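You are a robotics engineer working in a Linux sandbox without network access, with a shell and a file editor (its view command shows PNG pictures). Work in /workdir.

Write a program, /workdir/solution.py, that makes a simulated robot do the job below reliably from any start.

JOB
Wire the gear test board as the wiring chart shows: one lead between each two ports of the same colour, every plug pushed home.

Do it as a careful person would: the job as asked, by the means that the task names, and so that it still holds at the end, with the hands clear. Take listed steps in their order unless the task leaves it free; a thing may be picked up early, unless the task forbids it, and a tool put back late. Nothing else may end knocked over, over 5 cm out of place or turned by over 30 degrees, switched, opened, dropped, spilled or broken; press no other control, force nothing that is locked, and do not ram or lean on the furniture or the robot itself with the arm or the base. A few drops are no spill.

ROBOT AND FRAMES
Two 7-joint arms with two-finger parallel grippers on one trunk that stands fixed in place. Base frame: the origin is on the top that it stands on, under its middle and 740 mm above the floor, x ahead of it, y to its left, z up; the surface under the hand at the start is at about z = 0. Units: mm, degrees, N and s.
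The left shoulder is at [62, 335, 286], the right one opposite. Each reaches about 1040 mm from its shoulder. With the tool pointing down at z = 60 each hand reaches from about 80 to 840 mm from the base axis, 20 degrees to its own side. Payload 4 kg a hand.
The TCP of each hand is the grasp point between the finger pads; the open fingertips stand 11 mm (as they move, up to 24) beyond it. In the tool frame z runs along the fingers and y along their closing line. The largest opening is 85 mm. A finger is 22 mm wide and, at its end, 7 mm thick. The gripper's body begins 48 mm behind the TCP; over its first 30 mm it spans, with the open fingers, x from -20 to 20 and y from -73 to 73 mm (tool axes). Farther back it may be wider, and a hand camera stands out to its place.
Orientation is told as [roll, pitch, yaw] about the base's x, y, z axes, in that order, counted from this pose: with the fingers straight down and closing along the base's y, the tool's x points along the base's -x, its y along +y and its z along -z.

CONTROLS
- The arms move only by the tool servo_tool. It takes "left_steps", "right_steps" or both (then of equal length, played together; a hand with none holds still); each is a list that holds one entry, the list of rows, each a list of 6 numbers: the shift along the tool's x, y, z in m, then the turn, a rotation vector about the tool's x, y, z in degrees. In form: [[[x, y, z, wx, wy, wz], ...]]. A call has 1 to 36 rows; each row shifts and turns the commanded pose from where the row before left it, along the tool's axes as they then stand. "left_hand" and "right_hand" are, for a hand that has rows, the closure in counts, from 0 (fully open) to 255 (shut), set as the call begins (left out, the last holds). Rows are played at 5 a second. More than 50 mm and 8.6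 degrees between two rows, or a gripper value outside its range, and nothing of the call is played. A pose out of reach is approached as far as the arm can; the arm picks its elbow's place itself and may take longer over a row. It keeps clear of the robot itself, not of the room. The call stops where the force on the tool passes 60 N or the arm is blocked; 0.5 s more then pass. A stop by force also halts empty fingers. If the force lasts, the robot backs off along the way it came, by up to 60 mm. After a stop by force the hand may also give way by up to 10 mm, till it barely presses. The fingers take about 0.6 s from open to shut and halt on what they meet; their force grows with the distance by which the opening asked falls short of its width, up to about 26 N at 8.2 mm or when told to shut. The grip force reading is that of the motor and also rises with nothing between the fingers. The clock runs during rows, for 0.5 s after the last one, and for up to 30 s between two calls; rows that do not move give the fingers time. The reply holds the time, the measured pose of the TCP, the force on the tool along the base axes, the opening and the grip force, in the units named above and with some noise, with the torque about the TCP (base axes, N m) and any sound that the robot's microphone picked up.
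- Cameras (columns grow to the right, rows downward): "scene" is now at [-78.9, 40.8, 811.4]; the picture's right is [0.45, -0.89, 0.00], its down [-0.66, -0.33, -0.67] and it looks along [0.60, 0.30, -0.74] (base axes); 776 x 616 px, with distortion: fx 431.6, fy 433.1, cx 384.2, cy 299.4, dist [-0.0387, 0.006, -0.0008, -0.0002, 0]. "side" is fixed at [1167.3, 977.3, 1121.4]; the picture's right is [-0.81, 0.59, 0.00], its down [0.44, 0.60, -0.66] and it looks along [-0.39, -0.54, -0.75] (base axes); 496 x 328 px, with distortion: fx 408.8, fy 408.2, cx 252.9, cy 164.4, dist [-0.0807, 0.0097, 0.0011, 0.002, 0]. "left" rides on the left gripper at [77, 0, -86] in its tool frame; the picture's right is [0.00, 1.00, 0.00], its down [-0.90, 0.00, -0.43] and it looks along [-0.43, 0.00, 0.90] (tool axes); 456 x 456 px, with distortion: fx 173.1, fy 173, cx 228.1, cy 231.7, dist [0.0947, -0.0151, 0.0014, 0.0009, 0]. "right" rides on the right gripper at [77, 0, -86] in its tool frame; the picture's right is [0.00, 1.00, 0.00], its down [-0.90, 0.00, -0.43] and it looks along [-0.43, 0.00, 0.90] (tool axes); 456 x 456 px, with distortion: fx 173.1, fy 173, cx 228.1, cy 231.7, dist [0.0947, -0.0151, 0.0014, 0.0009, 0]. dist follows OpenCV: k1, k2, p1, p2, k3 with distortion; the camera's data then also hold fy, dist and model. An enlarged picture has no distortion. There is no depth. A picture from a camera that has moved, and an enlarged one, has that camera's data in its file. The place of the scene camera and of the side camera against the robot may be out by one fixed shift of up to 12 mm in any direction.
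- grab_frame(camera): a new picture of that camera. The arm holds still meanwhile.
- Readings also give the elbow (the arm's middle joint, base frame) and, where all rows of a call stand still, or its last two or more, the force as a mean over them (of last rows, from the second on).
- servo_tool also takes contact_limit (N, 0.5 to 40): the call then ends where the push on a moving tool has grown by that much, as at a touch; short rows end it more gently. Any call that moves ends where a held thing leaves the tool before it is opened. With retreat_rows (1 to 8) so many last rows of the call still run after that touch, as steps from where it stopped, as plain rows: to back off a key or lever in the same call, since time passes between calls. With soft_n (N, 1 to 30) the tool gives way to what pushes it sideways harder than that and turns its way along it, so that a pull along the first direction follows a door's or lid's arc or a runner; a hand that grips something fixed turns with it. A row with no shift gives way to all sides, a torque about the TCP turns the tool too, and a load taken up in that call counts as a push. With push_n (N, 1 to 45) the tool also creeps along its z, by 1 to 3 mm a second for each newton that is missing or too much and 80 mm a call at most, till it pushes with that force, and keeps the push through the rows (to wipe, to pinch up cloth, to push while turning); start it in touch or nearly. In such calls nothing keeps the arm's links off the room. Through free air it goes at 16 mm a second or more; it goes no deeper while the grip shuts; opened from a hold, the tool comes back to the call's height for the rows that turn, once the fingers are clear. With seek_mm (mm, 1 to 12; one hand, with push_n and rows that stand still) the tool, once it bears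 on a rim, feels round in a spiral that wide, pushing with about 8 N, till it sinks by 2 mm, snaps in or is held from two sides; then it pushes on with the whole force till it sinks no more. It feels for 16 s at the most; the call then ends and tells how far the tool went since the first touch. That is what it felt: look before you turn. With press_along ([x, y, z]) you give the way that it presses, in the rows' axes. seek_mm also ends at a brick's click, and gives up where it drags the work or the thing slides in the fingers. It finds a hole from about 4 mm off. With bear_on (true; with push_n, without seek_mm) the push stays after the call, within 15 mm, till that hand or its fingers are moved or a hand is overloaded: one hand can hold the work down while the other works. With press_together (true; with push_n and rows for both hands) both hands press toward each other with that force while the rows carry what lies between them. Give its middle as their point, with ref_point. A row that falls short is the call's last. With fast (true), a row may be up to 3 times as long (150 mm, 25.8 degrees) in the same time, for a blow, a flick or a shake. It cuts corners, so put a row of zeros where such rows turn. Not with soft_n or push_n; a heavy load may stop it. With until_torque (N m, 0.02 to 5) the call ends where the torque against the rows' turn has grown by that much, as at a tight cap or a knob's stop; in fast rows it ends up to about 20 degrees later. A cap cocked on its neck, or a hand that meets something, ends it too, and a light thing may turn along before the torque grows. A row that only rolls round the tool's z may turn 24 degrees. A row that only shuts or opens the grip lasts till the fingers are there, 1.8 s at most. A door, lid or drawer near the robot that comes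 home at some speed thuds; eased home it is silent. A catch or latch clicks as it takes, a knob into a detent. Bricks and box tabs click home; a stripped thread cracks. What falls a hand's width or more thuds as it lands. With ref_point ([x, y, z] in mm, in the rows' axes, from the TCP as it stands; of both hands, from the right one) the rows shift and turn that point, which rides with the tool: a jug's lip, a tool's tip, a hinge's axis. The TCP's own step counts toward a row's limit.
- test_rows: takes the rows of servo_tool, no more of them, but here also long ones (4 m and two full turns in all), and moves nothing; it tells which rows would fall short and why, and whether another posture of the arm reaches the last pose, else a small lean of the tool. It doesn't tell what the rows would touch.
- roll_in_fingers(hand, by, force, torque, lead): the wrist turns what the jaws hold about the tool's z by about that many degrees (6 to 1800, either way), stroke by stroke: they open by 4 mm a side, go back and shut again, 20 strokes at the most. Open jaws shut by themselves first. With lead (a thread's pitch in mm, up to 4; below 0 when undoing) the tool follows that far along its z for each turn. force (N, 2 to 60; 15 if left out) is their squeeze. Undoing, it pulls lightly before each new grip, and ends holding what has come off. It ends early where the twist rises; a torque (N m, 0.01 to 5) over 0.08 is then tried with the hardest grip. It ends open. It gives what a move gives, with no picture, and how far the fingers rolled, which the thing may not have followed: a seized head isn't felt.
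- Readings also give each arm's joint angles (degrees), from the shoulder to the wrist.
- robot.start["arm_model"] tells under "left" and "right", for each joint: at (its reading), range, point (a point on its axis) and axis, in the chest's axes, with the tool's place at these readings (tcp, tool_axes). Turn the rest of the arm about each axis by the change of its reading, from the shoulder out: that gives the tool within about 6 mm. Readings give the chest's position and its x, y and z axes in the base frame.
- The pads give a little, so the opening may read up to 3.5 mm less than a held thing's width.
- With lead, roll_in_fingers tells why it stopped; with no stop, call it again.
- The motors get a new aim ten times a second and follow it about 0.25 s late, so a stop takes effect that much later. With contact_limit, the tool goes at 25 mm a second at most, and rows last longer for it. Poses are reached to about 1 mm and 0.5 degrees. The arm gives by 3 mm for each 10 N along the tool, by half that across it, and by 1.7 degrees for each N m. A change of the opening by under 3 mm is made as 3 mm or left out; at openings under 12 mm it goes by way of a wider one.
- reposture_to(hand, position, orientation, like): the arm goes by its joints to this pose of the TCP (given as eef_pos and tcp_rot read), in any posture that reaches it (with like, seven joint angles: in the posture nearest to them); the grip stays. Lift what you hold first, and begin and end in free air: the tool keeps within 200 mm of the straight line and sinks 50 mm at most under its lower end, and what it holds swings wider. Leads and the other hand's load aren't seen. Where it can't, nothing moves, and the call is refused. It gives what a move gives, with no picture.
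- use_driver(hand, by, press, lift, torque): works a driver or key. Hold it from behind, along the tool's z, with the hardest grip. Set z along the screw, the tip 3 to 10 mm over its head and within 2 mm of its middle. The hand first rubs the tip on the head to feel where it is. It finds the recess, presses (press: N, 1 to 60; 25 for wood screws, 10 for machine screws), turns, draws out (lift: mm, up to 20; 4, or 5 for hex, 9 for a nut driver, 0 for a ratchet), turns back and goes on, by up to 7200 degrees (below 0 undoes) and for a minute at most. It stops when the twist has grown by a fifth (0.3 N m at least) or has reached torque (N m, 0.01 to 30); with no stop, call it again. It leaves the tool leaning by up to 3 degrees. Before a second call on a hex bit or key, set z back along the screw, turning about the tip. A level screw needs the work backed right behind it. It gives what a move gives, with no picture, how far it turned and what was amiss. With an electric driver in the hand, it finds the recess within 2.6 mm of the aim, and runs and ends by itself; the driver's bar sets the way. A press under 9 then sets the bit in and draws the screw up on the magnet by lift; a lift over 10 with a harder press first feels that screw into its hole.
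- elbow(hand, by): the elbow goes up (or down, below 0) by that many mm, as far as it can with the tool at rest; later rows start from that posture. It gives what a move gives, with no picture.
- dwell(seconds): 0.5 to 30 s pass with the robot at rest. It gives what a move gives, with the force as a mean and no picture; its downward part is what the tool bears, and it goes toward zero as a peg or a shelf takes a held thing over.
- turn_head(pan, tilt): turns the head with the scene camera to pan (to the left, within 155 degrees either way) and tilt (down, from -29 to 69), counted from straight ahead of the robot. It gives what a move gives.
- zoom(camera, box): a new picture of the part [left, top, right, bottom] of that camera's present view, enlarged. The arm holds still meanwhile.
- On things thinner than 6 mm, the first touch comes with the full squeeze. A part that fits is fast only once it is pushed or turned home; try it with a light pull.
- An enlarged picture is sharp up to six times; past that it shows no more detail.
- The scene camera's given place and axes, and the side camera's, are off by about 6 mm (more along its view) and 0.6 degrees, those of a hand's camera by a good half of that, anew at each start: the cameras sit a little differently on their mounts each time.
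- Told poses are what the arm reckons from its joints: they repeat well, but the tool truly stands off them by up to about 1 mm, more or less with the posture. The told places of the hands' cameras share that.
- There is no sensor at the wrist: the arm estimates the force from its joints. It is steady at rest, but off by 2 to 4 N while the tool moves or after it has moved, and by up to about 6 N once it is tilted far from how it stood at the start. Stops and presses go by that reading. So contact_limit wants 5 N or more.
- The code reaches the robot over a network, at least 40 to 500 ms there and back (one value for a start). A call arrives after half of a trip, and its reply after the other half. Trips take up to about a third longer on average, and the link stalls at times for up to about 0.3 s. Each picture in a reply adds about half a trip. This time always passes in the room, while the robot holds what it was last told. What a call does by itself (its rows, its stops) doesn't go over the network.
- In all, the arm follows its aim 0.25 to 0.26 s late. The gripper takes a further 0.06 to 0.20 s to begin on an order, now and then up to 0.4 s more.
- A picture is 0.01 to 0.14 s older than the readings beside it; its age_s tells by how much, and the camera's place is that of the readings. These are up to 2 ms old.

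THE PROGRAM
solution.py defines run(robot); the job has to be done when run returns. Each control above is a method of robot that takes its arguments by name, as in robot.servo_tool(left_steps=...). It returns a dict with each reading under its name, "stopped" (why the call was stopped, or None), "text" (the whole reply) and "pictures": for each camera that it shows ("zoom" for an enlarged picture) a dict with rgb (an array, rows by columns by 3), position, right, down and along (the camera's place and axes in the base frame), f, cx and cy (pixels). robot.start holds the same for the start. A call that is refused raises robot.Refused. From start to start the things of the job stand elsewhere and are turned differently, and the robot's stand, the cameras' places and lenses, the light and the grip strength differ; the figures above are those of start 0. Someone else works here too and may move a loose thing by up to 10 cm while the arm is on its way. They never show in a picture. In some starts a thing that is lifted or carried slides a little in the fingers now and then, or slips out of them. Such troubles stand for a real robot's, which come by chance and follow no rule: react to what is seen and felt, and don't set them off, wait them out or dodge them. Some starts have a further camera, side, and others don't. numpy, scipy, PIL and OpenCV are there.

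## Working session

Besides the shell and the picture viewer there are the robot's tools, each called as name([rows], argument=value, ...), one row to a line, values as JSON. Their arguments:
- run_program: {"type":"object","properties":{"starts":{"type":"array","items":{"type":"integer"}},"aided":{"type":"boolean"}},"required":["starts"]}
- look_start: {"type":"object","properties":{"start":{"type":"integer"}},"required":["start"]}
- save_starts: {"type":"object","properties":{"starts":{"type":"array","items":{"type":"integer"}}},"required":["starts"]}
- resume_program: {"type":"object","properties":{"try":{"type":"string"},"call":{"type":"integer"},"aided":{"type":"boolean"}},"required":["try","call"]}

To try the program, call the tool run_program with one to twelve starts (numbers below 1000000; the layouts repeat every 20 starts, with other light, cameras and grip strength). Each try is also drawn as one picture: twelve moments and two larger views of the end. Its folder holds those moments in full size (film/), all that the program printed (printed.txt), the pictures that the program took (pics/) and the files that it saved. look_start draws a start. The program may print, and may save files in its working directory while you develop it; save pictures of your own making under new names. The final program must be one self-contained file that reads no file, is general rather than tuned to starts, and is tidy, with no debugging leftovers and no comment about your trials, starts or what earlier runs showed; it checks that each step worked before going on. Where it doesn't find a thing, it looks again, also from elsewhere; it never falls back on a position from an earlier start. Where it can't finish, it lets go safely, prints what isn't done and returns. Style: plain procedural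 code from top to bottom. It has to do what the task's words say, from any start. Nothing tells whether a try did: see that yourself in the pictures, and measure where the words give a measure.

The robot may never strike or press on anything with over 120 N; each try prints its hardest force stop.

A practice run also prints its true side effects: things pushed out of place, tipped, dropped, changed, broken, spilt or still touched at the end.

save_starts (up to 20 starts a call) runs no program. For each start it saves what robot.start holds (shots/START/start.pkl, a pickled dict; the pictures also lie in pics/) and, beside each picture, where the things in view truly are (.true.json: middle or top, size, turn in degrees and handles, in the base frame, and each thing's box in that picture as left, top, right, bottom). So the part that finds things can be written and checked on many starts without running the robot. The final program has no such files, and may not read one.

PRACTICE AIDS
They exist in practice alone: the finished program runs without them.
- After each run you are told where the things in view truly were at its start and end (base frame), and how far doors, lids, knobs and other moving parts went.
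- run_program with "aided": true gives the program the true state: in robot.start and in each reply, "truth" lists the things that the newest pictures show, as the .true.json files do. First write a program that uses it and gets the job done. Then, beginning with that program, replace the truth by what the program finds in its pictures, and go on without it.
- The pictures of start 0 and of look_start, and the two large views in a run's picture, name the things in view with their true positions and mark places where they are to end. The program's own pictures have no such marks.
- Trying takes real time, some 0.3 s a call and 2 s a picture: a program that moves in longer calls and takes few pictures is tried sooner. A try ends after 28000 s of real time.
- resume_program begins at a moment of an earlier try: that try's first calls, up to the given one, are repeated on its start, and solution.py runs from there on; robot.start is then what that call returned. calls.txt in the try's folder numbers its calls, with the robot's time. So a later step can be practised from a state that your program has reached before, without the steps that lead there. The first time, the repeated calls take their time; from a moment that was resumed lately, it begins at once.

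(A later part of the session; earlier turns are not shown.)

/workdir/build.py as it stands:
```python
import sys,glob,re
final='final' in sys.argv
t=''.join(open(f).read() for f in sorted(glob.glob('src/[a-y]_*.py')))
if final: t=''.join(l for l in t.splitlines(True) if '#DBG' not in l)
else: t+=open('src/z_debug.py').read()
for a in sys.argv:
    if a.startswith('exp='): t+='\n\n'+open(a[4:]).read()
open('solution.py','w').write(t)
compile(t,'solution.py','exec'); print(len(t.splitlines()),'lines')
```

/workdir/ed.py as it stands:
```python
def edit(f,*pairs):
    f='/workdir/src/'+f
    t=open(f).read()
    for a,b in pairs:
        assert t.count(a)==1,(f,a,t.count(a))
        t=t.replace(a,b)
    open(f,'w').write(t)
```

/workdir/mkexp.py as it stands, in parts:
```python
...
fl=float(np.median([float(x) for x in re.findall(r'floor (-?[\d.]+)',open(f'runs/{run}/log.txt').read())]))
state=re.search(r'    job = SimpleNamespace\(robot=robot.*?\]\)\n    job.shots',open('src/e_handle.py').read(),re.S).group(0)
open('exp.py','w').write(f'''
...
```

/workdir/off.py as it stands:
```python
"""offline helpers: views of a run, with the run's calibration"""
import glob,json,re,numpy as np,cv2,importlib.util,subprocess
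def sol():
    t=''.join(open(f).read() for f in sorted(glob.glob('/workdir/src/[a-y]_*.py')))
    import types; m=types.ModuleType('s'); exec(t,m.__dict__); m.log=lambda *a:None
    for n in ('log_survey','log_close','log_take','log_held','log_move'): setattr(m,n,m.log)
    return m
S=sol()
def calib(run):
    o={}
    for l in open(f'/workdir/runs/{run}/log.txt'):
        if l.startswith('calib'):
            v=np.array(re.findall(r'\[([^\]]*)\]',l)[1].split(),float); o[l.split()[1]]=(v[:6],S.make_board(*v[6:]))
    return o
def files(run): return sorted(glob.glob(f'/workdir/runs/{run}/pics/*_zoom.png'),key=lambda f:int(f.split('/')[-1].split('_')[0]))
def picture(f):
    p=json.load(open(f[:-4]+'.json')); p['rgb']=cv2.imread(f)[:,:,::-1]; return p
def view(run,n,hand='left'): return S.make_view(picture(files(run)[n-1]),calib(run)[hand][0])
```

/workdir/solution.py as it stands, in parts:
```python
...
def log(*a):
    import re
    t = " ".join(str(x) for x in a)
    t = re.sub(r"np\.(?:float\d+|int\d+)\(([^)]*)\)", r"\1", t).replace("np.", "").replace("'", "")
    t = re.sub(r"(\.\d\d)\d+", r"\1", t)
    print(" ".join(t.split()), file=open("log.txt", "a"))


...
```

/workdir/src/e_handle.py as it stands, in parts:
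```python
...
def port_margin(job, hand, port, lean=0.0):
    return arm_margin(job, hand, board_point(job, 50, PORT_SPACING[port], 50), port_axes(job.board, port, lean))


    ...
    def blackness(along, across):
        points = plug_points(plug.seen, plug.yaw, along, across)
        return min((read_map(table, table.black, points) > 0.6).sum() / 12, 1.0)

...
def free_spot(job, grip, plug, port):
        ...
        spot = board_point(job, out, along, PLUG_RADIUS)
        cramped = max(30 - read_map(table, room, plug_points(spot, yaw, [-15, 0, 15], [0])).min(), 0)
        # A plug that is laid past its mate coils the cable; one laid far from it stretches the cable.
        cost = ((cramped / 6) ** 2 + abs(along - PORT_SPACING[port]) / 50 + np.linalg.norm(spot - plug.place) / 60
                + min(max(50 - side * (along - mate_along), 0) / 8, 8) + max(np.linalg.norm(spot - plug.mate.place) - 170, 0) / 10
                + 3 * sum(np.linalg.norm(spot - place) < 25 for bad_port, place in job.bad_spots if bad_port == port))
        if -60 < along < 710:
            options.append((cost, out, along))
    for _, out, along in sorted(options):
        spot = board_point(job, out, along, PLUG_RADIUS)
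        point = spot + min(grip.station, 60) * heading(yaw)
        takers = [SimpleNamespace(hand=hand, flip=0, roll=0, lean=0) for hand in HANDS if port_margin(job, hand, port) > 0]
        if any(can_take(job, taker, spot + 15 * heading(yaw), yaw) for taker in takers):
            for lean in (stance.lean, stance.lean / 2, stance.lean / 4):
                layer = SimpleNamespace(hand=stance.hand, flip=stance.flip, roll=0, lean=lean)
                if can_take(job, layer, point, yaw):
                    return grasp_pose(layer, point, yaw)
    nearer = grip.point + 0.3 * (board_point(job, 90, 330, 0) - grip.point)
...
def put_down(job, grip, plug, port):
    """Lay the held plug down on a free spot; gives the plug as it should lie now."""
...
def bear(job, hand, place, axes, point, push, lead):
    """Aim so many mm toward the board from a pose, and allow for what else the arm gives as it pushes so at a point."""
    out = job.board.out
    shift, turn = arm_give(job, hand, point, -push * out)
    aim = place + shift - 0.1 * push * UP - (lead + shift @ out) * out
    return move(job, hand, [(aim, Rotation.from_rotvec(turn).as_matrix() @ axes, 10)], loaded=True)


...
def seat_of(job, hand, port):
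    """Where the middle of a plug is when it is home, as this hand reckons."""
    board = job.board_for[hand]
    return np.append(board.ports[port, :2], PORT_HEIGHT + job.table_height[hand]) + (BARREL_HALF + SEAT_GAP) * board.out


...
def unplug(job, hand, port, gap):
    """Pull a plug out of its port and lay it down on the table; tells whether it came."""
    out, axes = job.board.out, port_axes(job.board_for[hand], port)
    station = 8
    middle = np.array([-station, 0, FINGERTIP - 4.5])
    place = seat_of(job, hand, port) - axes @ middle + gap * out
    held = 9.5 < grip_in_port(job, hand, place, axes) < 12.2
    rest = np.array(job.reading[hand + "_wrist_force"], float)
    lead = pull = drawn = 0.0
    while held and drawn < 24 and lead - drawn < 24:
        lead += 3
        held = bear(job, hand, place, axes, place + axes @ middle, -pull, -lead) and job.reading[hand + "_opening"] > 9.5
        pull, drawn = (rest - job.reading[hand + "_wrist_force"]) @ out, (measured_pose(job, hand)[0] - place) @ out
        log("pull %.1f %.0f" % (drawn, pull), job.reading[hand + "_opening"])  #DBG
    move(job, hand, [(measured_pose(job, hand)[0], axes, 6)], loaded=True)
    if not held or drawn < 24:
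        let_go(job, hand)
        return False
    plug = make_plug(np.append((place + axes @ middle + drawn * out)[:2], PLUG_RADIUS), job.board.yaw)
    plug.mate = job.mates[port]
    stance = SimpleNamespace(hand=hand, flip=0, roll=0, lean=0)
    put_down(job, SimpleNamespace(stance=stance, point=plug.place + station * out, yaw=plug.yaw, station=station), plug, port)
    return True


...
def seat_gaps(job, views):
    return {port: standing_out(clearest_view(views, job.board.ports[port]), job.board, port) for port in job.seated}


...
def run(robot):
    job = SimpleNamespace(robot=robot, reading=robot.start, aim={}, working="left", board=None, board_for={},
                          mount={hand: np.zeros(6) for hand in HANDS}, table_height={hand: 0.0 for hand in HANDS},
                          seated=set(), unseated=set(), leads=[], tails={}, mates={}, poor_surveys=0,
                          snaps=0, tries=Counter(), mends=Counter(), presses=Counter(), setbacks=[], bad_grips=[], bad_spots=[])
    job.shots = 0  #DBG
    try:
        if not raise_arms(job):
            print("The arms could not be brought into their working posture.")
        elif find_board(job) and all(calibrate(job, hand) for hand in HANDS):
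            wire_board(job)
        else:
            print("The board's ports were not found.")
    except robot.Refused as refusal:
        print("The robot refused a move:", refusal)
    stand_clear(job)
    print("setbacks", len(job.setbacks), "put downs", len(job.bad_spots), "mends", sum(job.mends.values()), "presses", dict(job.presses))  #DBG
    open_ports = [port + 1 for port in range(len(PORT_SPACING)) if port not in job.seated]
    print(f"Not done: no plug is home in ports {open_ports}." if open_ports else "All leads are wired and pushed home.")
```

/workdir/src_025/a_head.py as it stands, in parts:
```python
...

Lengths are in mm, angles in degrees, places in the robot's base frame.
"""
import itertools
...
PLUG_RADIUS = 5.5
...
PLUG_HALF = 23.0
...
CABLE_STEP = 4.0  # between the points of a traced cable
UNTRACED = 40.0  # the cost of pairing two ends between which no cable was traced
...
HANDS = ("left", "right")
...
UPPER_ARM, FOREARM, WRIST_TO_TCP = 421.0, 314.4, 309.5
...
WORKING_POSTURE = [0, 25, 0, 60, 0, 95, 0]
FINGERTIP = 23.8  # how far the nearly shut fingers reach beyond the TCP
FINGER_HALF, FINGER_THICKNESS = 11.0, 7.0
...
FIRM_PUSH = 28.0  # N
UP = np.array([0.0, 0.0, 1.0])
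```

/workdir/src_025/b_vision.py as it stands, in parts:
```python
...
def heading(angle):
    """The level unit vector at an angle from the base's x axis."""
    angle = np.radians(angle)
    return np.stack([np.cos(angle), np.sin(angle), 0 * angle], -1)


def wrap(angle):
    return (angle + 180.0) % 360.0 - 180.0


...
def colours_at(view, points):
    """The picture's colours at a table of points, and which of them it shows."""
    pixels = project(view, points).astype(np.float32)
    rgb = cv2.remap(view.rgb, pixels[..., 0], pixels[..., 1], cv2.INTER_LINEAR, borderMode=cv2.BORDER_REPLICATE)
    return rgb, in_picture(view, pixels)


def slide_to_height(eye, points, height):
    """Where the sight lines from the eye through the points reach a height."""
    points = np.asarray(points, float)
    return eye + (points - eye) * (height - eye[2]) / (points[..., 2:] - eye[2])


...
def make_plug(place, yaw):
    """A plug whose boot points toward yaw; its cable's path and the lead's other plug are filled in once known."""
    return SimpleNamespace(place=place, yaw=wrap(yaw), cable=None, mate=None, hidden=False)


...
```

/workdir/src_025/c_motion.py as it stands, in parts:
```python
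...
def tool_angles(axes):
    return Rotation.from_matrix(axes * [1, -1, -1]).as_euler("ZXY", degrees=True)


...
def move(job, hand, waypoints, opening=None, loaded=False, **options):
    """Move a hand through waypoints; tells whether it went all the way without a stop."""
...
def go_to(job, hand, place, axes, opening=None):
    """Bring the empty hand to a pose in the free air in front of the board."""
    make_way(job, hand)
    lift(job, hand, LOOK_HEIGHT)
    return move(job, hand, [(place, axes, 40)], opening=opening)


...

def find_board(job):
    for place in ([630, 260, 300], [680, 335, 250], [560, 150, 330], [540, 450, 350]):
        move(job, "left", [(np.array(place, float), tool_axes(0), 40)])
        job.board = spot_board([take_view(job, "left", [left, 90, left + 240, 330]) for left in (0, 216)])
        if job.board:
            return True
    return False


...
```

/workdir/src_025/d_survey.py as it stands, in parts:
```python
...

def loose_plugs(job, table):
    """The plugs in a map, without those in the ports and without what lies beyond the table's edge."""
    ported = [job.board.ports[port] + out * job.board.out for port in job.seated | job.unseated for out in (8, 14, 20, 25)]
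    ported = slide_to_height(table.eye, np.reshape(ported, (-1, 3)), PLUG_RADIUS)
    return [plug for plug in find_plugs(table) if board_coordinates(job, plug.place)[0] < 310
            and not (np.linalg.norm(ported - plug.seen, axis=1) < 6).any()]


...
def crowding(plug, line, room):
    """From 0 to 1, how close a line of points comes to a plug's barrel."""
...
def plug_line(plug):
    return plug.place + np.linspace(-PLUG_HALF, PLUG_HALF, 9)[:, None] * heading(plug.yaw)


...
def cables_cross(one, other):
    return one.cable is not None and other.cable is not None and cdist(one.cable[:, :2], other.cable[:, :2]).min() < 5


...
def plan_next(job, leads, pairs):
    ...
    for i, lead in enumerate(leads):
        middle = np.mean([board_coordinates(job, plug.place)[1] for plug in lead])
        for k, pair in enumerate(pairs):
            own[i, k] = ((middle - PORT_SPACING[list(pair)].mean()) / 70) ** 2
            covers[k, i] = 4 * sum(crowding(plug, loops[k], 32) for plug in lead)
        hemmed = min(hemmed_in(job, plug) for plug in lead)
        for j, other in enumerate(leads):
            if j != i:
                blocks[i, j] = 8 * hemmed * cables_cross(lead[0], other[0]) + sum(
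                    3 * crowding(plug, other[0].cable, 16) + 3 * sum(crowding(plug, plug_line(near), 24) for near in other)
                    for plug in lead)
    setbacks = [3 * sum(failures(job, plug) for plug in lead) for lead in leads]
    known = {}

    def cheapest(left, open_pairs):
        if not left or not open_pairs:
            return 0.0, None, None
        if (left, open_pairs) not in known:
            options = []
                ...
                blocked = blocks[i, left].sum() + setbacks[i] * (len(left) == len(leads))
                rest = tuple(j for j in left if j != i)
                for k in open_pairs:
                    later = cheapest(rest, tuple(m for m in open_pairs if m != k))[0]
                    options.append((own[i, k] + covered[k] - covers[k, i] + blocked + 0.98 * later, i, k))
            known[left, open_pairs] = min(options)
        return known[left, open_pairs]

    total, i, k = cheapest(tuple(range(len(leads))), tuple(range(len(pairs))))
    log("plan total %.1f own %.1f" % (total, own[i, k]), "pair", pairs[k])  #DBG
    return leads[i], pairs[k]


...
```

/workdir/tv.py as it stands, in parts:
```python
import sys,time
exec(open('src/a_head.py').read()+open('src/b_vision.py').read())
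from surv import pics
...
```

```bash
cd /workdir && cp -r src src_029; python build.py final; python -m pyflakes solution.py 2>&1 | head; awk 'length>120' solution.py | wc -l; awk 'length>130 {print FILENAME": "FNR": "length}' solution.py; grep -n "DBG\|log(\|log_\|open(\|imwrite\|truth\|shots" solution.py; python - <<'EOF'
import ast,re
t=open('solution.py').read(); tree=ast.parse(t)
for n in tree.body:
    names=[n.name] if isinstance(n,ast.FunctionDef) else [x.id for tg in n.targets for x in ast.walk(tg) if isinstance(x,ast.Name)] if isinstance(n,ast.Assign) else [a.asname or a.name for a in n.names] if isinstance(n,(ast.Import,ast.ImportFrom)) else []
    for k in names:
        if len(re.findall(r'\b'+k+r'\b',t))<2: print('unused',k)
    if isinstance(n,ast.FunctionDef):
        st={x.id for x in ast.walk(n) if isinstance(x,ast.Name) and isinstance(x.ctx,ast.Store)}|{a.arg for a in n.args.args}
        ld={x.id for x in ast.walk(n) if isinstance(x,ast.Name) and isinstance(x.ctx,ast.Load)}
        if st-ld-{'_'}: print(n.name,st-ld)
for a in set(re.findall(r'\.(\w+)\b',t)):
    pass
print([a for a in ('likeness','doubt','hidden','seen','presses','bad_spots','poor_surveys','mates') if t.count(a)<2])
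EOF
awk 'length>120 {print FNR": "$0}' solution.py
```

```text
1300 lines
python3.13: No module named pyflakes
34
solution.py: 497: 132
solution.py: 830: 132
564:        colour = np.log(np.median(colours_at(clearest_view(views, centre), centre + across)[0][0], 0) + 25)
1006:        return np.log(colours_at(view, points)[0].mean(0)[:, 2] + 30)
1030:    score = np.percentile(np.log((rim + 20) / (inside + 20)), 30, axis=1)
plan_next {'total'}
[]
259:     plug = make_plug(seen + axis * 0.8 * PLUG_RADIUS * ((table.eye - seen) @ axis) / (table.eye[2] - PLUG_RADIUS), fit.x[2])
294:     """Follow the dark line from a plug's boot; yields, step by step, the length and the likeliest paths, yaws and costs."""
326:             totals = costs[:, None] + (miss / 2) ** 2 + (askew / 20) ** 2 + 3 * np.log1p((excess / 6) ** 2) + (excess / 20) ** 2
421:     if distance > UPPER_ARM + FOREARM or abs(wrap(tool_angles(axes)[0] - np.degrees(np.arctan2(reach[1], reach[0])))) > 150:
423:     rise = np.arctan2(reach[2], level) + np.arccos((UPPER_ARM ** 2 + distance ** 2 - FOREARM ** 2) / (2 * UPPER_ARM * distance))
497:     for (ahead, aside, height), hand in itertools.product(((0, 0, 440), (-70, 80, 480), (70, 0, 390), (0, -100, 480)), HANDS[::-1]):
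501:                 job.reading = job.robot.reposture_to(hand=hand, position=place, orientation=[0, 0, 180], like=WORKING_POSTURE)
517:     stations = {"left": ((110, 590, 150, 0), (75, 520, 130, -40), (75, 470, 130, 40), (125, 330, 220, 0), (70, 215, 115, 0)),
592:     ported = [job.board.ports[port] + out * job.board.out for port in job.seated | job.unseated for out in (8, 14, 20, 25)]
713:                     3 * crowding(plug, other[0].cable, 16) + 3 * sum(crowding(plug, plug_line(near), 24) for near in other)
750:     """The plug to take next and its port, or None for another look; half-wired leads come first, unless that keeps failing."""
799:     for hand, flip, roll, lean in itertools.product(HANDS, (0, 180), (0, -6, 6, -11, 11), (0, -9, 9, -17, 17, -25, 25, -33, 33)):
819:     ported = [job.board.ports[port] + out * job.board.out for port in job.seated | job.unseated for out in (5, 15, 25, 33)]
830:     """The places along a plug where the fingers meet no other plug, and the openings, each with a cost for the cables they meet."""
835:     # Near a port that is taken, a cable beside the plug hangs in the air and would be carried along between the fingers.
838:     crossings = [along for along in range(-33, 9) if blackness([along - 1, along, along + 1], np.arange(-5, 5.1)) > 0.55]
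852:         cost = (14 * over + (4 + 5 * aloft) * between + (1 + 4 * failed) * under + 3 * (not direct) + 0.4 * max(5 - room, 0)
855:         grips.append(SimpleNamespace(cost=cost, stance=stance, point=point, yaw=plug.yaw, station=station, opening=opening,
861:     """The stretches of a plug's cable that a hand can take, each with a cost for its distance and for what lies beside it."""
874:             grips.append(SimpleNamespace(cost=cost, stance=stance, point=point, yaw=yaw, station=PLUG_HALF + CABLE_STEP * k,
881:     if move(job, hand, [(np.append(place[:2], job.aim[hand][0][2]), axes, 20), (place + 42 * UP, axes, 25)], opening=opening):
942:     """A clear place near the port from which a hand can take the plug straight to it, and the pose that lays it there."""
956:                 + min(max(50 - side * (along - mate_along), 0) / 8, 8) + max(np.linalg.norm(spot - plug.mate.place) - 170, 0) / 10
963:         takers = [SimpleNamespace(hand=hand, flip=0, roll=0, lean=0) for hand in HANDS if port_margin(job, hand, port) > 0]
985:     laid = make_plug(np.append((place + FINGERTIP * axes[:, 2] - min(grip.station, 60) * heading(yaw))[:2], PLUG_RADIUS), yaw)
1029:     inside, rim = (colours_at(view, board.ports[port] + (shifts + radius * unit) @ face)[0].min(-1) for radius in (2.85, 3.45))
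1071:         pressed_home = push > FIRM_PUSH - 2 if seated else snapped and (push > 23 or (push > 16 and before - depth < 0.4))
1125:     above = go_to(job, hand, place - 75 * axes[:, 2], axes, opening=18) and move(job, hand, [(place - 25 * axes[:, 2], axes, 20)])
1132:     """Push a plug in a port home from behind its barrel, where the fingers cannot slide; tells whether it snapped in."""
1155:         held = bear(job, hand, place, axes, place + axes @ middle, -pull, -lead) and job.reading[hand + "_opening"] > 9.5
1164:     put_down(job, SimpleNamespace(stance=stance, point=plug.place + station * out, yaw=plug.yaw, station=station), plug, port)
1237:     """Press home again the plugs that a tug at their cables has left standing out of the row; tells whether there were any."""
1240:              and gaps[port] > 0.55 + np.median([gaps[near] for near in sorted(gaps, key=lambda near: abs(near - port))[:7]])]
1288:                           snaps=0, tries=Counter(), mends=Counter(), presses=Counter(), setbacks=[], bad_grips=[], bad_spots=[])
```

```bash
cd /workdir && python - <<'EOF'
from ed import edit
edit('b_vision.py',
('''    plug = make_plug(seen + axis * 0.8 * PLUG_RADIUS * ((table.eye - seen) @ axis) / (table.eye[2] - PLUG_RADIUS), fit.x[2])
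''','''    slant = (table.eye - seen) @ axis / (table.eye[2] - PLUG_RADIUS)
    plug = make_plug(seen + 0.8 * PLUG_RADIUS * slant * axis, fit.x[2])
'''),
('"""Follow the dark line from a plug\'s boot; yields, step by step, the length and the likeliest paths, yaws and costs."""',
 '"""Follow the dark line from a plug\'s boot; each step yields the length and the best paths, yaws and costs."""'),
('''            totals = costs[:, None] + (miss / 2) ** 2 + (askew / 20) ** 2 + 3 * np.log1p((excess / 6) ** 2) + (excess / 20) ** 2
''','''            totals = (costs[:, None] + (miss / 2) ** 2 + (askew / 20) ** 2
                      + 3 * np.log1p((excess / 6) ** 2) + (excess / 20) ** 2)
'''),
('cable=None, mate=None, hidden=False)','cable=None, mate=None, doubt=UNTRACED, hidden=False)'))
edit('c_motion.py',
('''    if distance > UPPER_ARM + FOREARM or abs(wrap(tool_angles(axes)[0] - np.degrees(np.arctan2(reach[1], reach[0])))) > 150:
        return -100.0
    rise = np.arctan2(reach[2], level) + np.arccos((UPPER_ARM ** 2 + distance ** 2 - FOREARM ** 2) / (2 * UPPER_ARM * distance))
''','''    wrist_turn = wrap(tool_angles(axes)[0] - np.degrees(np.arctan2(reach[1], reach[0])))
    if distance > UPPER_ARM + FOREARM or abs(wrist_turn) > 150:
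        return -100.0
    bend = np.arccos((UPPER_ARM ** 2 + distance ** 2 - FOREARM ** 2) / (2 * UPPER_ARM * distance))
    rise = np.arctan2(reach[2], level) + bend
'''),
('''    for (ahead, aside, height), hand in itertools.product(((0, 0, 440), (-70, 80, 480), (70, 0, 390), (0, -100, 480)), HANDS[::-1]):
''','''    choices = (0, 0, 440), (-70, 80, 480), (70, 0, 390), (0, -100, 480)
    for (ahead, aside, height), hand in itertools.product(choices, ("right", "left")):
'''),
('''job.robot.reposture_to(hand=hand, position=place, orientation=[0, 0, 180], like=WORKING_POSTURE)''',
 '''job.robot.reposture_to(hand=hand, position=place, orientation=[0, 0, 180],
                                                     like=WORKING_POSTURE)'''),
('''    stations = {"left": ((110, 590, 150, 0), (75, 520, 130, -40), (75, 470, 130, 40), (125, 330, 220, 0), (70, 215, 115, 0)),
''','''    stations = {"left": ((110, 590, 150, 0), (75, 520, 130, -40), (75, 470, 130, 40), (125, 330, 220, 0),
                         (70, 215, 115, 0)),
'''),
('def find_board(job):\n','def find_board(job):\n    """Look for the row of ports with the left hand\'s camera, from one place after another."""\n'))
edit('d_survey.py',
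('''def loose_plugs(job, table):''','''def ported_points(job, outs):
    """Points along the plugs that are in ports, so far in front of the board's face."""
    points = [job.board.ports[port] + out * job.board.out for port in job.seated | job.unseated for out in outs]
    return np.reshape(points, (-1, 3))


def loose_plugs(job, table):'''),
('''    ported = [job.board.ports[port] + out * job.board.out for port in job.seated | job.unseated for out in (8, 14, 20, 25)]
    ported = slide_to_height(table.eye, np.reshape(ported, (-1, 3)), PLUG_RADIUS)
''','''    ported = slide_to_height(table.eye, ported_points(job, (8, 14, 20, 25)), PLUG_RADIUS)
'''),
('''                blocks[i, j] = 8 * hemmed * cables_cross(lead[0], other[0]) + sum(
                    3 * crowding(plug, other[0].cable, 16) + 3 * sum(crowding(plug, plug_line(near), 24) for near in other)
''','''                blocks[i, j] = 8 * hemmed * cables_cross(lead[0], other[0]) + 3 * sum(
                    crowding(plug, other[0].cable, 16) + sum(crowding(plug, plug_line(near), 24) for near in other)
'''),
('    total, i, k = cheapest(','    _, i, k = cheapest('),
('log("plan total %.1f own %.1f" % (total, own[i, k])','log("plan own %.1f" % own[i, k]'),
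('''    """The plug to take next and its port, or None for another look; half-wired leads come first, unless that keeps failing."""
''','''    """The plug to take next and its port, or None for another look.

    A half-wired lead comes first, unless that keeps failing. A plug that two looks did not show is sought by its cable.
    """
'''))
edit('e_handle.py',
('''    for hand, flip, roll, lean in itertools.product(HANDS, (0, 180), (0, -6, 6, -11, 11), (0, -9, 9, -17, 17, -25, 25, -33, 33)):
''','''    rolls, leans = (0, -6, 6, -11, 11), (0, -9, 9, -17, 17, -25, 25, -33, 33)
    for hand, flip, roll, lean in itertools.product(HANDS, (0, 180), rolls, leans):
'''),
('''    ported = [job.board.ports[port] + out * job.board.out for port in job.seated | job.unseated for out in (5, 15, 25, 33)]
    room = np.inf
    for bodies, thickness in ((ported, 16), ([p for plug in plugs for p in plug_line(plug)[1:-1]], FINGER_THICKNESS)):
        offsets = np.reshape(bodies, (-1, 3)) - point
''','''    loose = np.reshape([plug_line(plug)[1:-1] for plug in plugs], (-1, 3))
    room = np.inf
    for bodies, thickness in ((ported_points(job, (5, 15, 25, 33)), 16), (loose, FINGER_THICKNESS)):
        offsets = bodies - point
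'''),
('"""The places along a plug where the fingers meet no other plug, and the openings, each with a cost for the cables they meet."""',
 '"""The grips along a plug at which the fingers meet no other plug, each with a cost for the cables they meet."""'),
("# Near a port that is taken, a cable beside the plug hangs in the air and would be carried along between the fingers.",
 "# Near a port that is taken, a cable beside the plug hangs in the air and would be caught between the fingers."),
("    crossings = [along for along in range(-33, 9) if blackness([along - 1, along, along + 1], np.arange(-5, 5.1)) > 0.55]",
 "    # A cable across the plug's front would be lifted with it, unless the plug is first drawn out from under it.\n    crossings = [at for at in range(-33, 9) if blackness([at - 1, at, at + 1], np.arange(-5, 5.1)) > 0.55]"),
('''        cost = (14 * over + (4 + 5 * aloft) * between + (1 + 4 * failed) * under + 3 * (not direct) + 0.4 * max(5 - room, 0)
                + 0.08 * abs(station - 5) + 0.06 * abs(opening - 21.5) + 0.012 * opening * abs(stance.roll)
                + 2 * failed + 4 * sum(np.linalg.norm(point - place) < 5 for place in job.bad_grips))
        grips.append(SimpleNamespace(cost=cost, stance=stance, point=point, yaw=plug.yaw, station=station, opening=opening,
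                                     direct=direct, beside=max(between, under) > 0.2 and station < 20, draw=draw))
''','''        cost = (14 * over + (4 + 5 * aloft) * between + (1 + 4 * failed) * under + 0.4 * max(5 - room, 0)
                + 0.08 * abs(station - 5) + 0.06 * abs(opening - 21.5) + 0.012 * opening * abs(stance.roll)
                + 3 * (not direct) + 2 * failed + 4 * sum(np.linalg.norm(point - place) < 5 for place in job.bad_grips))
        grips.append(SimpleNamespace(cost=cost, stance=stance, point=point, yaw=plug.yaw, station=station, draw=draw,
                                     opening=opening, direct=direct, beside=max(between, under) > 0.2 and station < 20))
'''),
('"""The stretches of a plug\'s cable that a hand can take, each with a cost for its distance and for what lies beside it."""',
 '"""The grips along a plug\'s cable, each with a cost for its distance from the plug and for what lies beside it."""'),
('''yaw=yaw, station=PLUG_HALF + CABLE_STEP * k,
                                         opening=16.5, direct=False, beside=False, draw=45))''','''yaw=yaw, draw=45, opening=16.5,
                                         station=PLUG_HALF + CABLE_STEP * k, direct=False, beside=False))'''),
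('''    if move(job, hand, [(np.append(place[:2], job.aim[hand][0][2]), axes, 20), (place + 42 * UP, axes, 25)], opening=opening):
''','''    above = np.append(place[:2], job.aim[hand][0][2])
    if move(job, hand, [(above, axes, 20), (place + 42 * UP, axes, 25)], opening=opening):
'''),
('"""A clear place near the port from which a hand can take the plug straight to it, and the pose that lays it there."""',
 '"""The pose that lays the held plug on a clear place from which a hand can take it straight to the port."""'),
('''                + min(max(50 - side * (along - mate_along), 0) / 8, 8) + max(np.linalg.norm(spot - plug.mate.place) - 170, 0) / 10
''','''                + min(max(50 - side * (along - mate_along), 0) / 8, 8)
                + max(np.linalg.norm(spot - plug.mate.place) - 170, 0) / 10
'''),
('''    for _, out, along in sorted(options):
''','''    takers = [SimpleNamespace(hand=hand, flip=0, roll=0, lean=0) for hand in HANDS if port_margin(job, hand, port) > 0]
    for _, out, along in sorted(options):
'''),
('''        takers = [SimpleNamespace(hand=hand, flip=0, roll=0, lean=0) for hand in HANDS if port_margin(job, hand, port) > 0]
        if any''','''        if any'''),
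('''    laid = make_plug(np.append((place + FINGERTIP * axes[:, 2] - min(grip.station, 60) * heading(yaw))[:2], PLUG_RADIUS), yaw)
''','''    middle = place + FINGERTIP * axes[:, 2] - min(grip.station, 60) * heading(yaw)
    laid = make_plug(np.append(middle[:2], PLUG_RADIUS), yaw)
'''),
('''    inside, rim = (colours_at(view, board.ports[port] + (shifts + radius * unit) @ face)[0].min(-1) for radius in (2.85, 3.45))
''','''    inside, rim = (colours_at(view, board.ports[port] + (shifts + radius * unit) @ face)[0].min(-1)
                   for radius in (2.85, 3.45))
'''),
('''        pressed_home = push > FIRM_PUSH - 2 if seated else snapped and (push > 23 or (push > 16 and before - depth < 0.4))
''','''        bottomed = push > 23 or (push > 16 and before - depth < 0.4)
        pressed_home = push > FIRM_PUSH - 2 if seated else snapped and bottomed
'''),
('''    above = go_to(job, hand, place - 75 * axes[:, 2], axes, opening=18) and move(job, hand, [(place - 25 * axes[:, 2], axes, 20)])
    if above and move(job, hand, [(place, axes, 5)], contact_limit=6):
''','''    if (go_to(job, hand, place - 75 * axes[:, 2], axes, opening=18)
            and move(job, hand, [(place - 25 * axes[:, 2], axes, 20)])
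            and move(job, hand, [(place, axes, 5)], contact_limit=6)):
'''),
('"""Push a plug in a port home from behind its barrel, where the fingers cannot slide; tells whether it snapped in."""',
 '"""Push a plug in a port home from behind its barrel, where the fingers cannot slide; tells whether it snapped."""'),
('''        held = bear(job, hand, place, axes, place + axes @ middle, -pull, -lead) and job.reading[hand + "_opening"] > 9.5
''','''        held = bear(job, hand, place, axes, centre, -pull, -lead) and job.reading[hand + "_opening"] > 9.5
'''),
('''    place = seat_of(job, hand, port) - axes @ middle + gap * out
''','''    centre = seat_of(job, hand, port) + gap * out
    place = centre - axes @ middle
'''),
('np.append((place + axes @ middle + drawn * out)[:2], PLUG_RADIUS)','np.append((centre + drawn * out)[:2], PLUG_RADIUS)'),
('''    stance = SimpleNamespace(hand=hand, flip=0, roll=0, lean=0)
    put_down(job, SimpleNamespace(stance=stance, point=plug.place + station * out, yaw=plug.yaw, station=station), plug, port)
''','''    stance = SimpleNamespace(hand=hand, flip=0, roll=0, lean=0)
    grip = SimpleNamespace(stance=stance, point=plug.place + station * out, yaw=plug.yaw, station=station)
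    put_down(job, grip, plug, port)
'''),
('''    """Press home again the plugs that a tug at their cables has left standing out of the row; tells whether there were any."""
    gaps = {port: gap for port, gap in seat_gaps(job, views).items() if gap is not None}
    proud = [port for port in sorted(gaps) if job.presses[port] < 2
             and gaps[port] > 0.55 + np.median([gaps[near] for near in sorted(gaps, key=lambda near: abs(near - port))[:7]])]
''','''    """Press home again the plugs that a tug has left standing out of the row; tells whether there were any."""
    gaps = {port: gap for port, gap in seat_gaps(job, views).items() if gap is not None}
    row = {port: np.median([gaps[near] for near in sorted(gaps, key=lambda near: abs(near - port))[:7]]) for port in gaps}
    proud = [port for port in sorted(gaps) if gaps[port] > row[port] + 0.55 and job.presses[port] < 2]
'''),
('''    job = SimpleNamespace(robot=robot, reading=robot.start, aim={}, working="left", board=None, board_for={},
                          mount={hand: np.zeros(6) for hand in HANDS}, table_height={hand: 0.0 for hand in HANDS},
                          seated=set(), unseated=set(), leads=[], tails={}, mates={}, poor_surveys=0,
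                          snaps=0, tries=Counter(), mends=Counter(), presses=Counter(), setbacks=[], bad_grips=[], bad_spots=[])
''','''    job = SimpleNamespace(
        # The last readings, each hand's commanded pose, the hand in front of the board and the snaps heard.
        robot=robot, reading=robot.start, aim={}, working="left", snaps=0,
        # The board, and what each hand has measured of it, of its own camera and of the table.
        board=None, board_for={}, mount={hand: np.zeros(6) for hand in HANDS}, table_height=dict.fromkeys(HANDS, 0.0),
        # The ports whose plugs are home or only hang in them, the loose leads and the ends of half-wired ones.
        seated=set(), unseated=set(), leads=[], tails={}, mates={},
        # What has been attempted or has failed in this run, so that it is done otherwise or given up.
        tries=Counter(), mends=Counter(), presses=Counter(), poor_surveys=0, setbacks=[], bad_grips=[], bad_spots=[])
'''))
edit('a_head.py',('''
Lengths are in mm''','''
The hand cameras find the board and are calibrated on its port rings, whose colours give the pairs. Before each
plug, the table is surveyed and the cables are traced, so that both ends of one lead go to one pair. A plug is taken
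by its barrel, checked in the fingers, pushed in till it snaps, and checked in its port.

Lengths are in mm'''))
EOF
python build.py final; awk 'length>120 {print FNR": "length}' solution.py; sed -n '1,60p' solution.py
```

```text
1335 lines
1269: 122
"""Wire the gear test board: one lead between each two ports of the same colour.

The hand cameras find the board and are calibrated on its port rings, whose colours give the pairs. Before each
plug, the table is surveyed and the cables are traced, so that both ends of one lead go to one pair. A plug is taken
by its barrel, checked in the fingers, pushed in till it snaps, and checked in its port.

Lengths are in mm, angles in degrees, places in the robot's base frame.
"""
import itertools
from collections import Counter
from contextlib import suppress
from types import SimpleNamespace

import cv2
import numpy as np
from scipy.ndimage import map_coordinates
from scipy.optimize import least_squares, minimize
from scipy.spatial.distance import cdist
from scipy.spatial.transform import Rotation

# The board: its ports stand in one row on an upright face that looks away from the robot.
PORT_SPACING = np.array([0, 55, 87, 142, 174, 206, 261, 316, 348, 403, 458, 490, 522, 554, 609, 664.0])
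PORT_HEIGHT = 30.0
RING_RADIUS = 10.6
MECH_PORT, MECH_ROLL = 15, 22.0  # the rear mech stands over this port; the hand gets by it rolled to the side

# A lead: pin, white barrel and black boot at either end of a black cable.
PLUG_RADIUS = 5.5
BARREL_HALF = 13.0
PLUG_HALF = 23.0
SEAT_GAP = 0.6  # between the face and the barrel of a plug that is home
CABLE_RADIUS = 1.5
CABLE_LENGTH = 290.0
CABLE_STEP = 4.0  # between the points of a traced cable
UNTRACED = 40.0  # the cost of pairing two ends between which no cable was traced
CABLE_GRIP = 8.0  # the cost of taking a lead by its cable rather than by its plug

# The robot.
HANDS = ("left", "right")
SHOULDER = {"left": np.array([62.0, 335.0, 286.0]), "right": np.array([62.0, -335.0, 286.0])}
UPPER_ARM, FOREARM, WRIST_TO_TCP = 421.0, 314.4, 309.5
JOINT_STIFFNESS = np.array([3750.0] * 4 + [237.0] * 3)  # N m per radian
WORKING_POSTURE = [0, 25, 0, 60, 0, 95, 0]
FINGERTIP = 23.8  # how far the nearly shut fingers reach beyond the TCP
FINGER_HALF, FINGER_THICKNESS = 11.0, 7.0
FINGER_SLOPE = 0.06  # the fingertips stay more than this far below the middle of a hand camera's picture
CAMERA_PLACE = np.array([77.0, 0.0, -86.0])
CAMERA_AXES = np.array([[0.0, 1.0, 0.0], [-0.903, 0.0, -0.43], [-0.43, 0.0, 0.903]]).T
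# The hand's outline: the corners of its cross-sections (tool z, half width in x, in y), its camera and its rear box.
HAND_OUTLINE = np.array(
    [(i * x, j * y, z) for i in (-1, 1) for j in (-1, 0, 1) for z, x, y in
     ((22, 11, 20), (-10, 13, 38), (-48, 17, 66), (-78, 21, 66), (-102, 38, 38), (-170, 38, 38), (-220, 60, 60))]
    + [CAMERA_PLACE + corner for corner in itertools.product((-25, 25), repeat=3)]
    + list(itertools.product([-56], (-22, 0, 22), (-84, -123))))

LOOK_HEIGHT = 120.0  # of the TCP, for a close look and for moves with the hand empty
CARRY_HEIGHT = 75.0
FIRM_PUSH = 28.0  # N

UP = np.array([0.0, 0.0, 1.0])
```

```bash
cd /workdir && awk 'length>120 {print FILENAME": "FNR": "length}' solution.py src/*.py; sed -n 1240,1335p solution.py
```

```text
solution.py: 1269: 122
src/c_motion.py: 212: 148
src/d_survey.py: 121: 177
src/e_handle.py: 309: 132
src/e_handle.py: 326: 127
src/e_handle.py: 447: 132
src/e_handle.py: 498: 122
src/e_handle.py: 565: 143
src/z_debug.py: 16: 145
src/z_debug.py: 17: 180
src/z_debug.py: 33: 123
src/z_debug.py: 36: 191
src/z_debug.py: 38: 141
src/z_debug.py: 39: 200
src/z_debug.py: 43: 144
src/z_debug.py: 48: 193
        job.mates[port] = plug.mate
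        draw_out(job, grip)
        if grip.direct and insert(job, hand, (plug.place + floor * UP - tcp) @ axes * [1, 0, 1], port):
            return True
        plug, tolerance = put_down(job, grip, plug, port), (12, 35)
        if by_cable:
            break
    return False


# ---------------------------------------------------------------- the job

def seat_gaps(job, views):
    return {port: standing_out(clearest_view(views, job.board.ports[port]), job.board, port) for port in job.seated}


def checked_overview(job):
    """An overview, taken after seeing to the plugs that are not known to be home or do not look it."""
    views = overview(job)
    doubtful = job.unseated | {port for port, gap in seat_gaps(job, views).items() if gap is None or gap > 2.4}
    doubtful = sorted(port for port in doubtful if job.mends[port] < 4)
    for port in doubtful:
        mend_port(job, port)
    return overview(job) if doubtful else views


def press_proud_plugs(job, views):
    """Press home again the plugs that a tug has left standing out of the row; tells whether there were any."""
    gaps = {port: gap for port, gap in seat_gaps(job, views).items() if gap is not None}
    row = {port: np.median([gaps[near] for near in sorted(gaps, key=lambda near: abs(near - port))[:7]]) for port in gaps}
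    proud = [port for port in sorted(gaps) if gaps[port] > row[port] + 0.55 and job.presses[port] < 2]
    for port in proud:
        job.presses[port] += 1
        press_in(job, handier(job, port), port, 1)
    return bool(proud)


def wire_board(job):
    """Fill one port after the other, with a fresh survey before each, till all are done or there is no way on."""
    views = overview(job)
    job.pairs = pair_ports(job, views)
    job.partner = {port: mate for pair in job.pairs for port, mate in (pair, pair[::-1])}
    looks, newest = 0, None
    while sum(job.tries.values()) < 40 and looks < 5:
        survey(job, views)
        looks += 1
        if len(job.seated) == len(job.partner):
            if not press_proud_plugs(job, views):
                return
        elif newest is not None and job.mends[newest] < 2 and miswired(job, newest):
            job.mends[newest] += 1
            job.seated.discard(newest)
            if not any(unplug(job, handier(job, newest), newest, gap) for gap in (1, 3)):
                return
        elif task := next_task(job, looks):
            plug, port = task
            job.tries[port] += 1
            looks, newest = 0, port
            if not wire(job, plug, port):
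                job.setbacks.append(plug)
        views = checked_overview(job)


def stand_clear(job):
    """Lay down what a hand still holds, and take both hands up from the work."""
    for hand in job.aim:
        place, axes = job.aim[hand] = measured_pose(job, hand)
        if job.board and job.reading[hand + "_opening"] < 14:
            if board_coordinates(job, place)[0] > 40:
                touch_table(job, hand, np.append(place[:2], FINGERTIP), axes)
            let_go(job, hand)
        lift(job, hand, 250)


def run(robot):
    job = SimpleNamespace(
        # The last readings, each hand's commanded pose, the hand in front of the board and the snaps heard.
        robot=robot, reading=robot.start, aim={}, working="left", snaps=0,
        # The board, and what each hand has measured of it, of its own camera and of the table.
        board=None, board_for={}, mount={hand: np.zeros(6) for hand in HANDS}, table_height=dict.fromkeys(HANDS, 0.0),
        # The ports whose plugs are home or only hang in them, the loose leads and the ends of half-wired ones.
        seated=set(), unseated=set(), leads=[], tails={}, mates={},
        # What has been attempted or has failed in this run, so that it is done otherwise or given up.
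        tries=Counter(), mends=Counter(), presses=Counter(), poor_surveys=0, setbacks=[], bad_grips=[], bad_spots=[])
    try:
        if not raise_arms(job):
            print("The arms could not be brought into their working posture.")
        elif find_board(job) and all(calibrate(job, hand) for hand in HANDS):
            wire_board(job)
        else:
            print("The board's ports were not found.")
    except robot.Refused as refusal:
        print("The robot refused a move:", refusal)
    stand_clear(job)
    open_ports = [port + 1 for port in range(len(PORT_SPACING)) if port not in job.seated]
    print(f"Not done: no plug is home in ports {open_ports}." if open_ports else "All leads are wired and pushed home.")
```

```bash
cd /workdir && cat build.py && cat ends.py && ls runs | tail -5
```

```text
import sys,glob,re
final='final' in sys.argv
t=''.join(open(f).read() for f in sorted(glob.glob('src/[a-y]_*.py')))
if final: t=''.join(l for l in t.splitlines(True) if '#DBG' not in l)
else: t+=open('src/z_debug.py').read()
for a in sys.argv:
    if a.startswith('exp='): t+='\n\n'+open(a[4:]).read()
open('solution.py','w').write(t)
compile(t,'solution.py','exec'); print(len(t.splitlines()),'lines')
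"""ends.py RUNPREFIX : the last overview of each run, flattened onto the table"""
import sys,os
from off import *
ims=[]
for d in sorted(glob.glob(f'runs/{sys.argv[1]}_start*'),key=lambda d:int(d.split('start')[1])):
    run=d.split('/')[1]
    if len(sys.argv)>2 and run.split('start')[1] not in sys.argv[2:]: continue
    ps=[picture(f) for f in files(run)[-3:]]
    vs=[S.make_view(p,np.zeros(6)) for p in ps]; e=vs[0].eye
    grid=S.level_grid((e[0]-200,e[1]-365),(225,760),25.0,0.9)
    im=np.zeros(grid.shape,np.uint8)
    for v in (vs[0],vs[2],vs[1]):
        rgb,ok=S.colours_at(v,grid); im[ok]=rgb[ok]
    im=np.ascontiguousarray(im[:,:,::-1]); cv2.putText(im,run,(4,im.shape[0]-6),0,.5,(0,0,255)); ims.append(im)
if len(ims)%2: ims.append(0*ims[0])
cv2.imwrite('v/m.png',np.vstack([np.hstack(ims[i:i+2]) for i in range(0,len(ims),2)]))
025_start96
025_start99
027_start37
028_start84
029_start84
```

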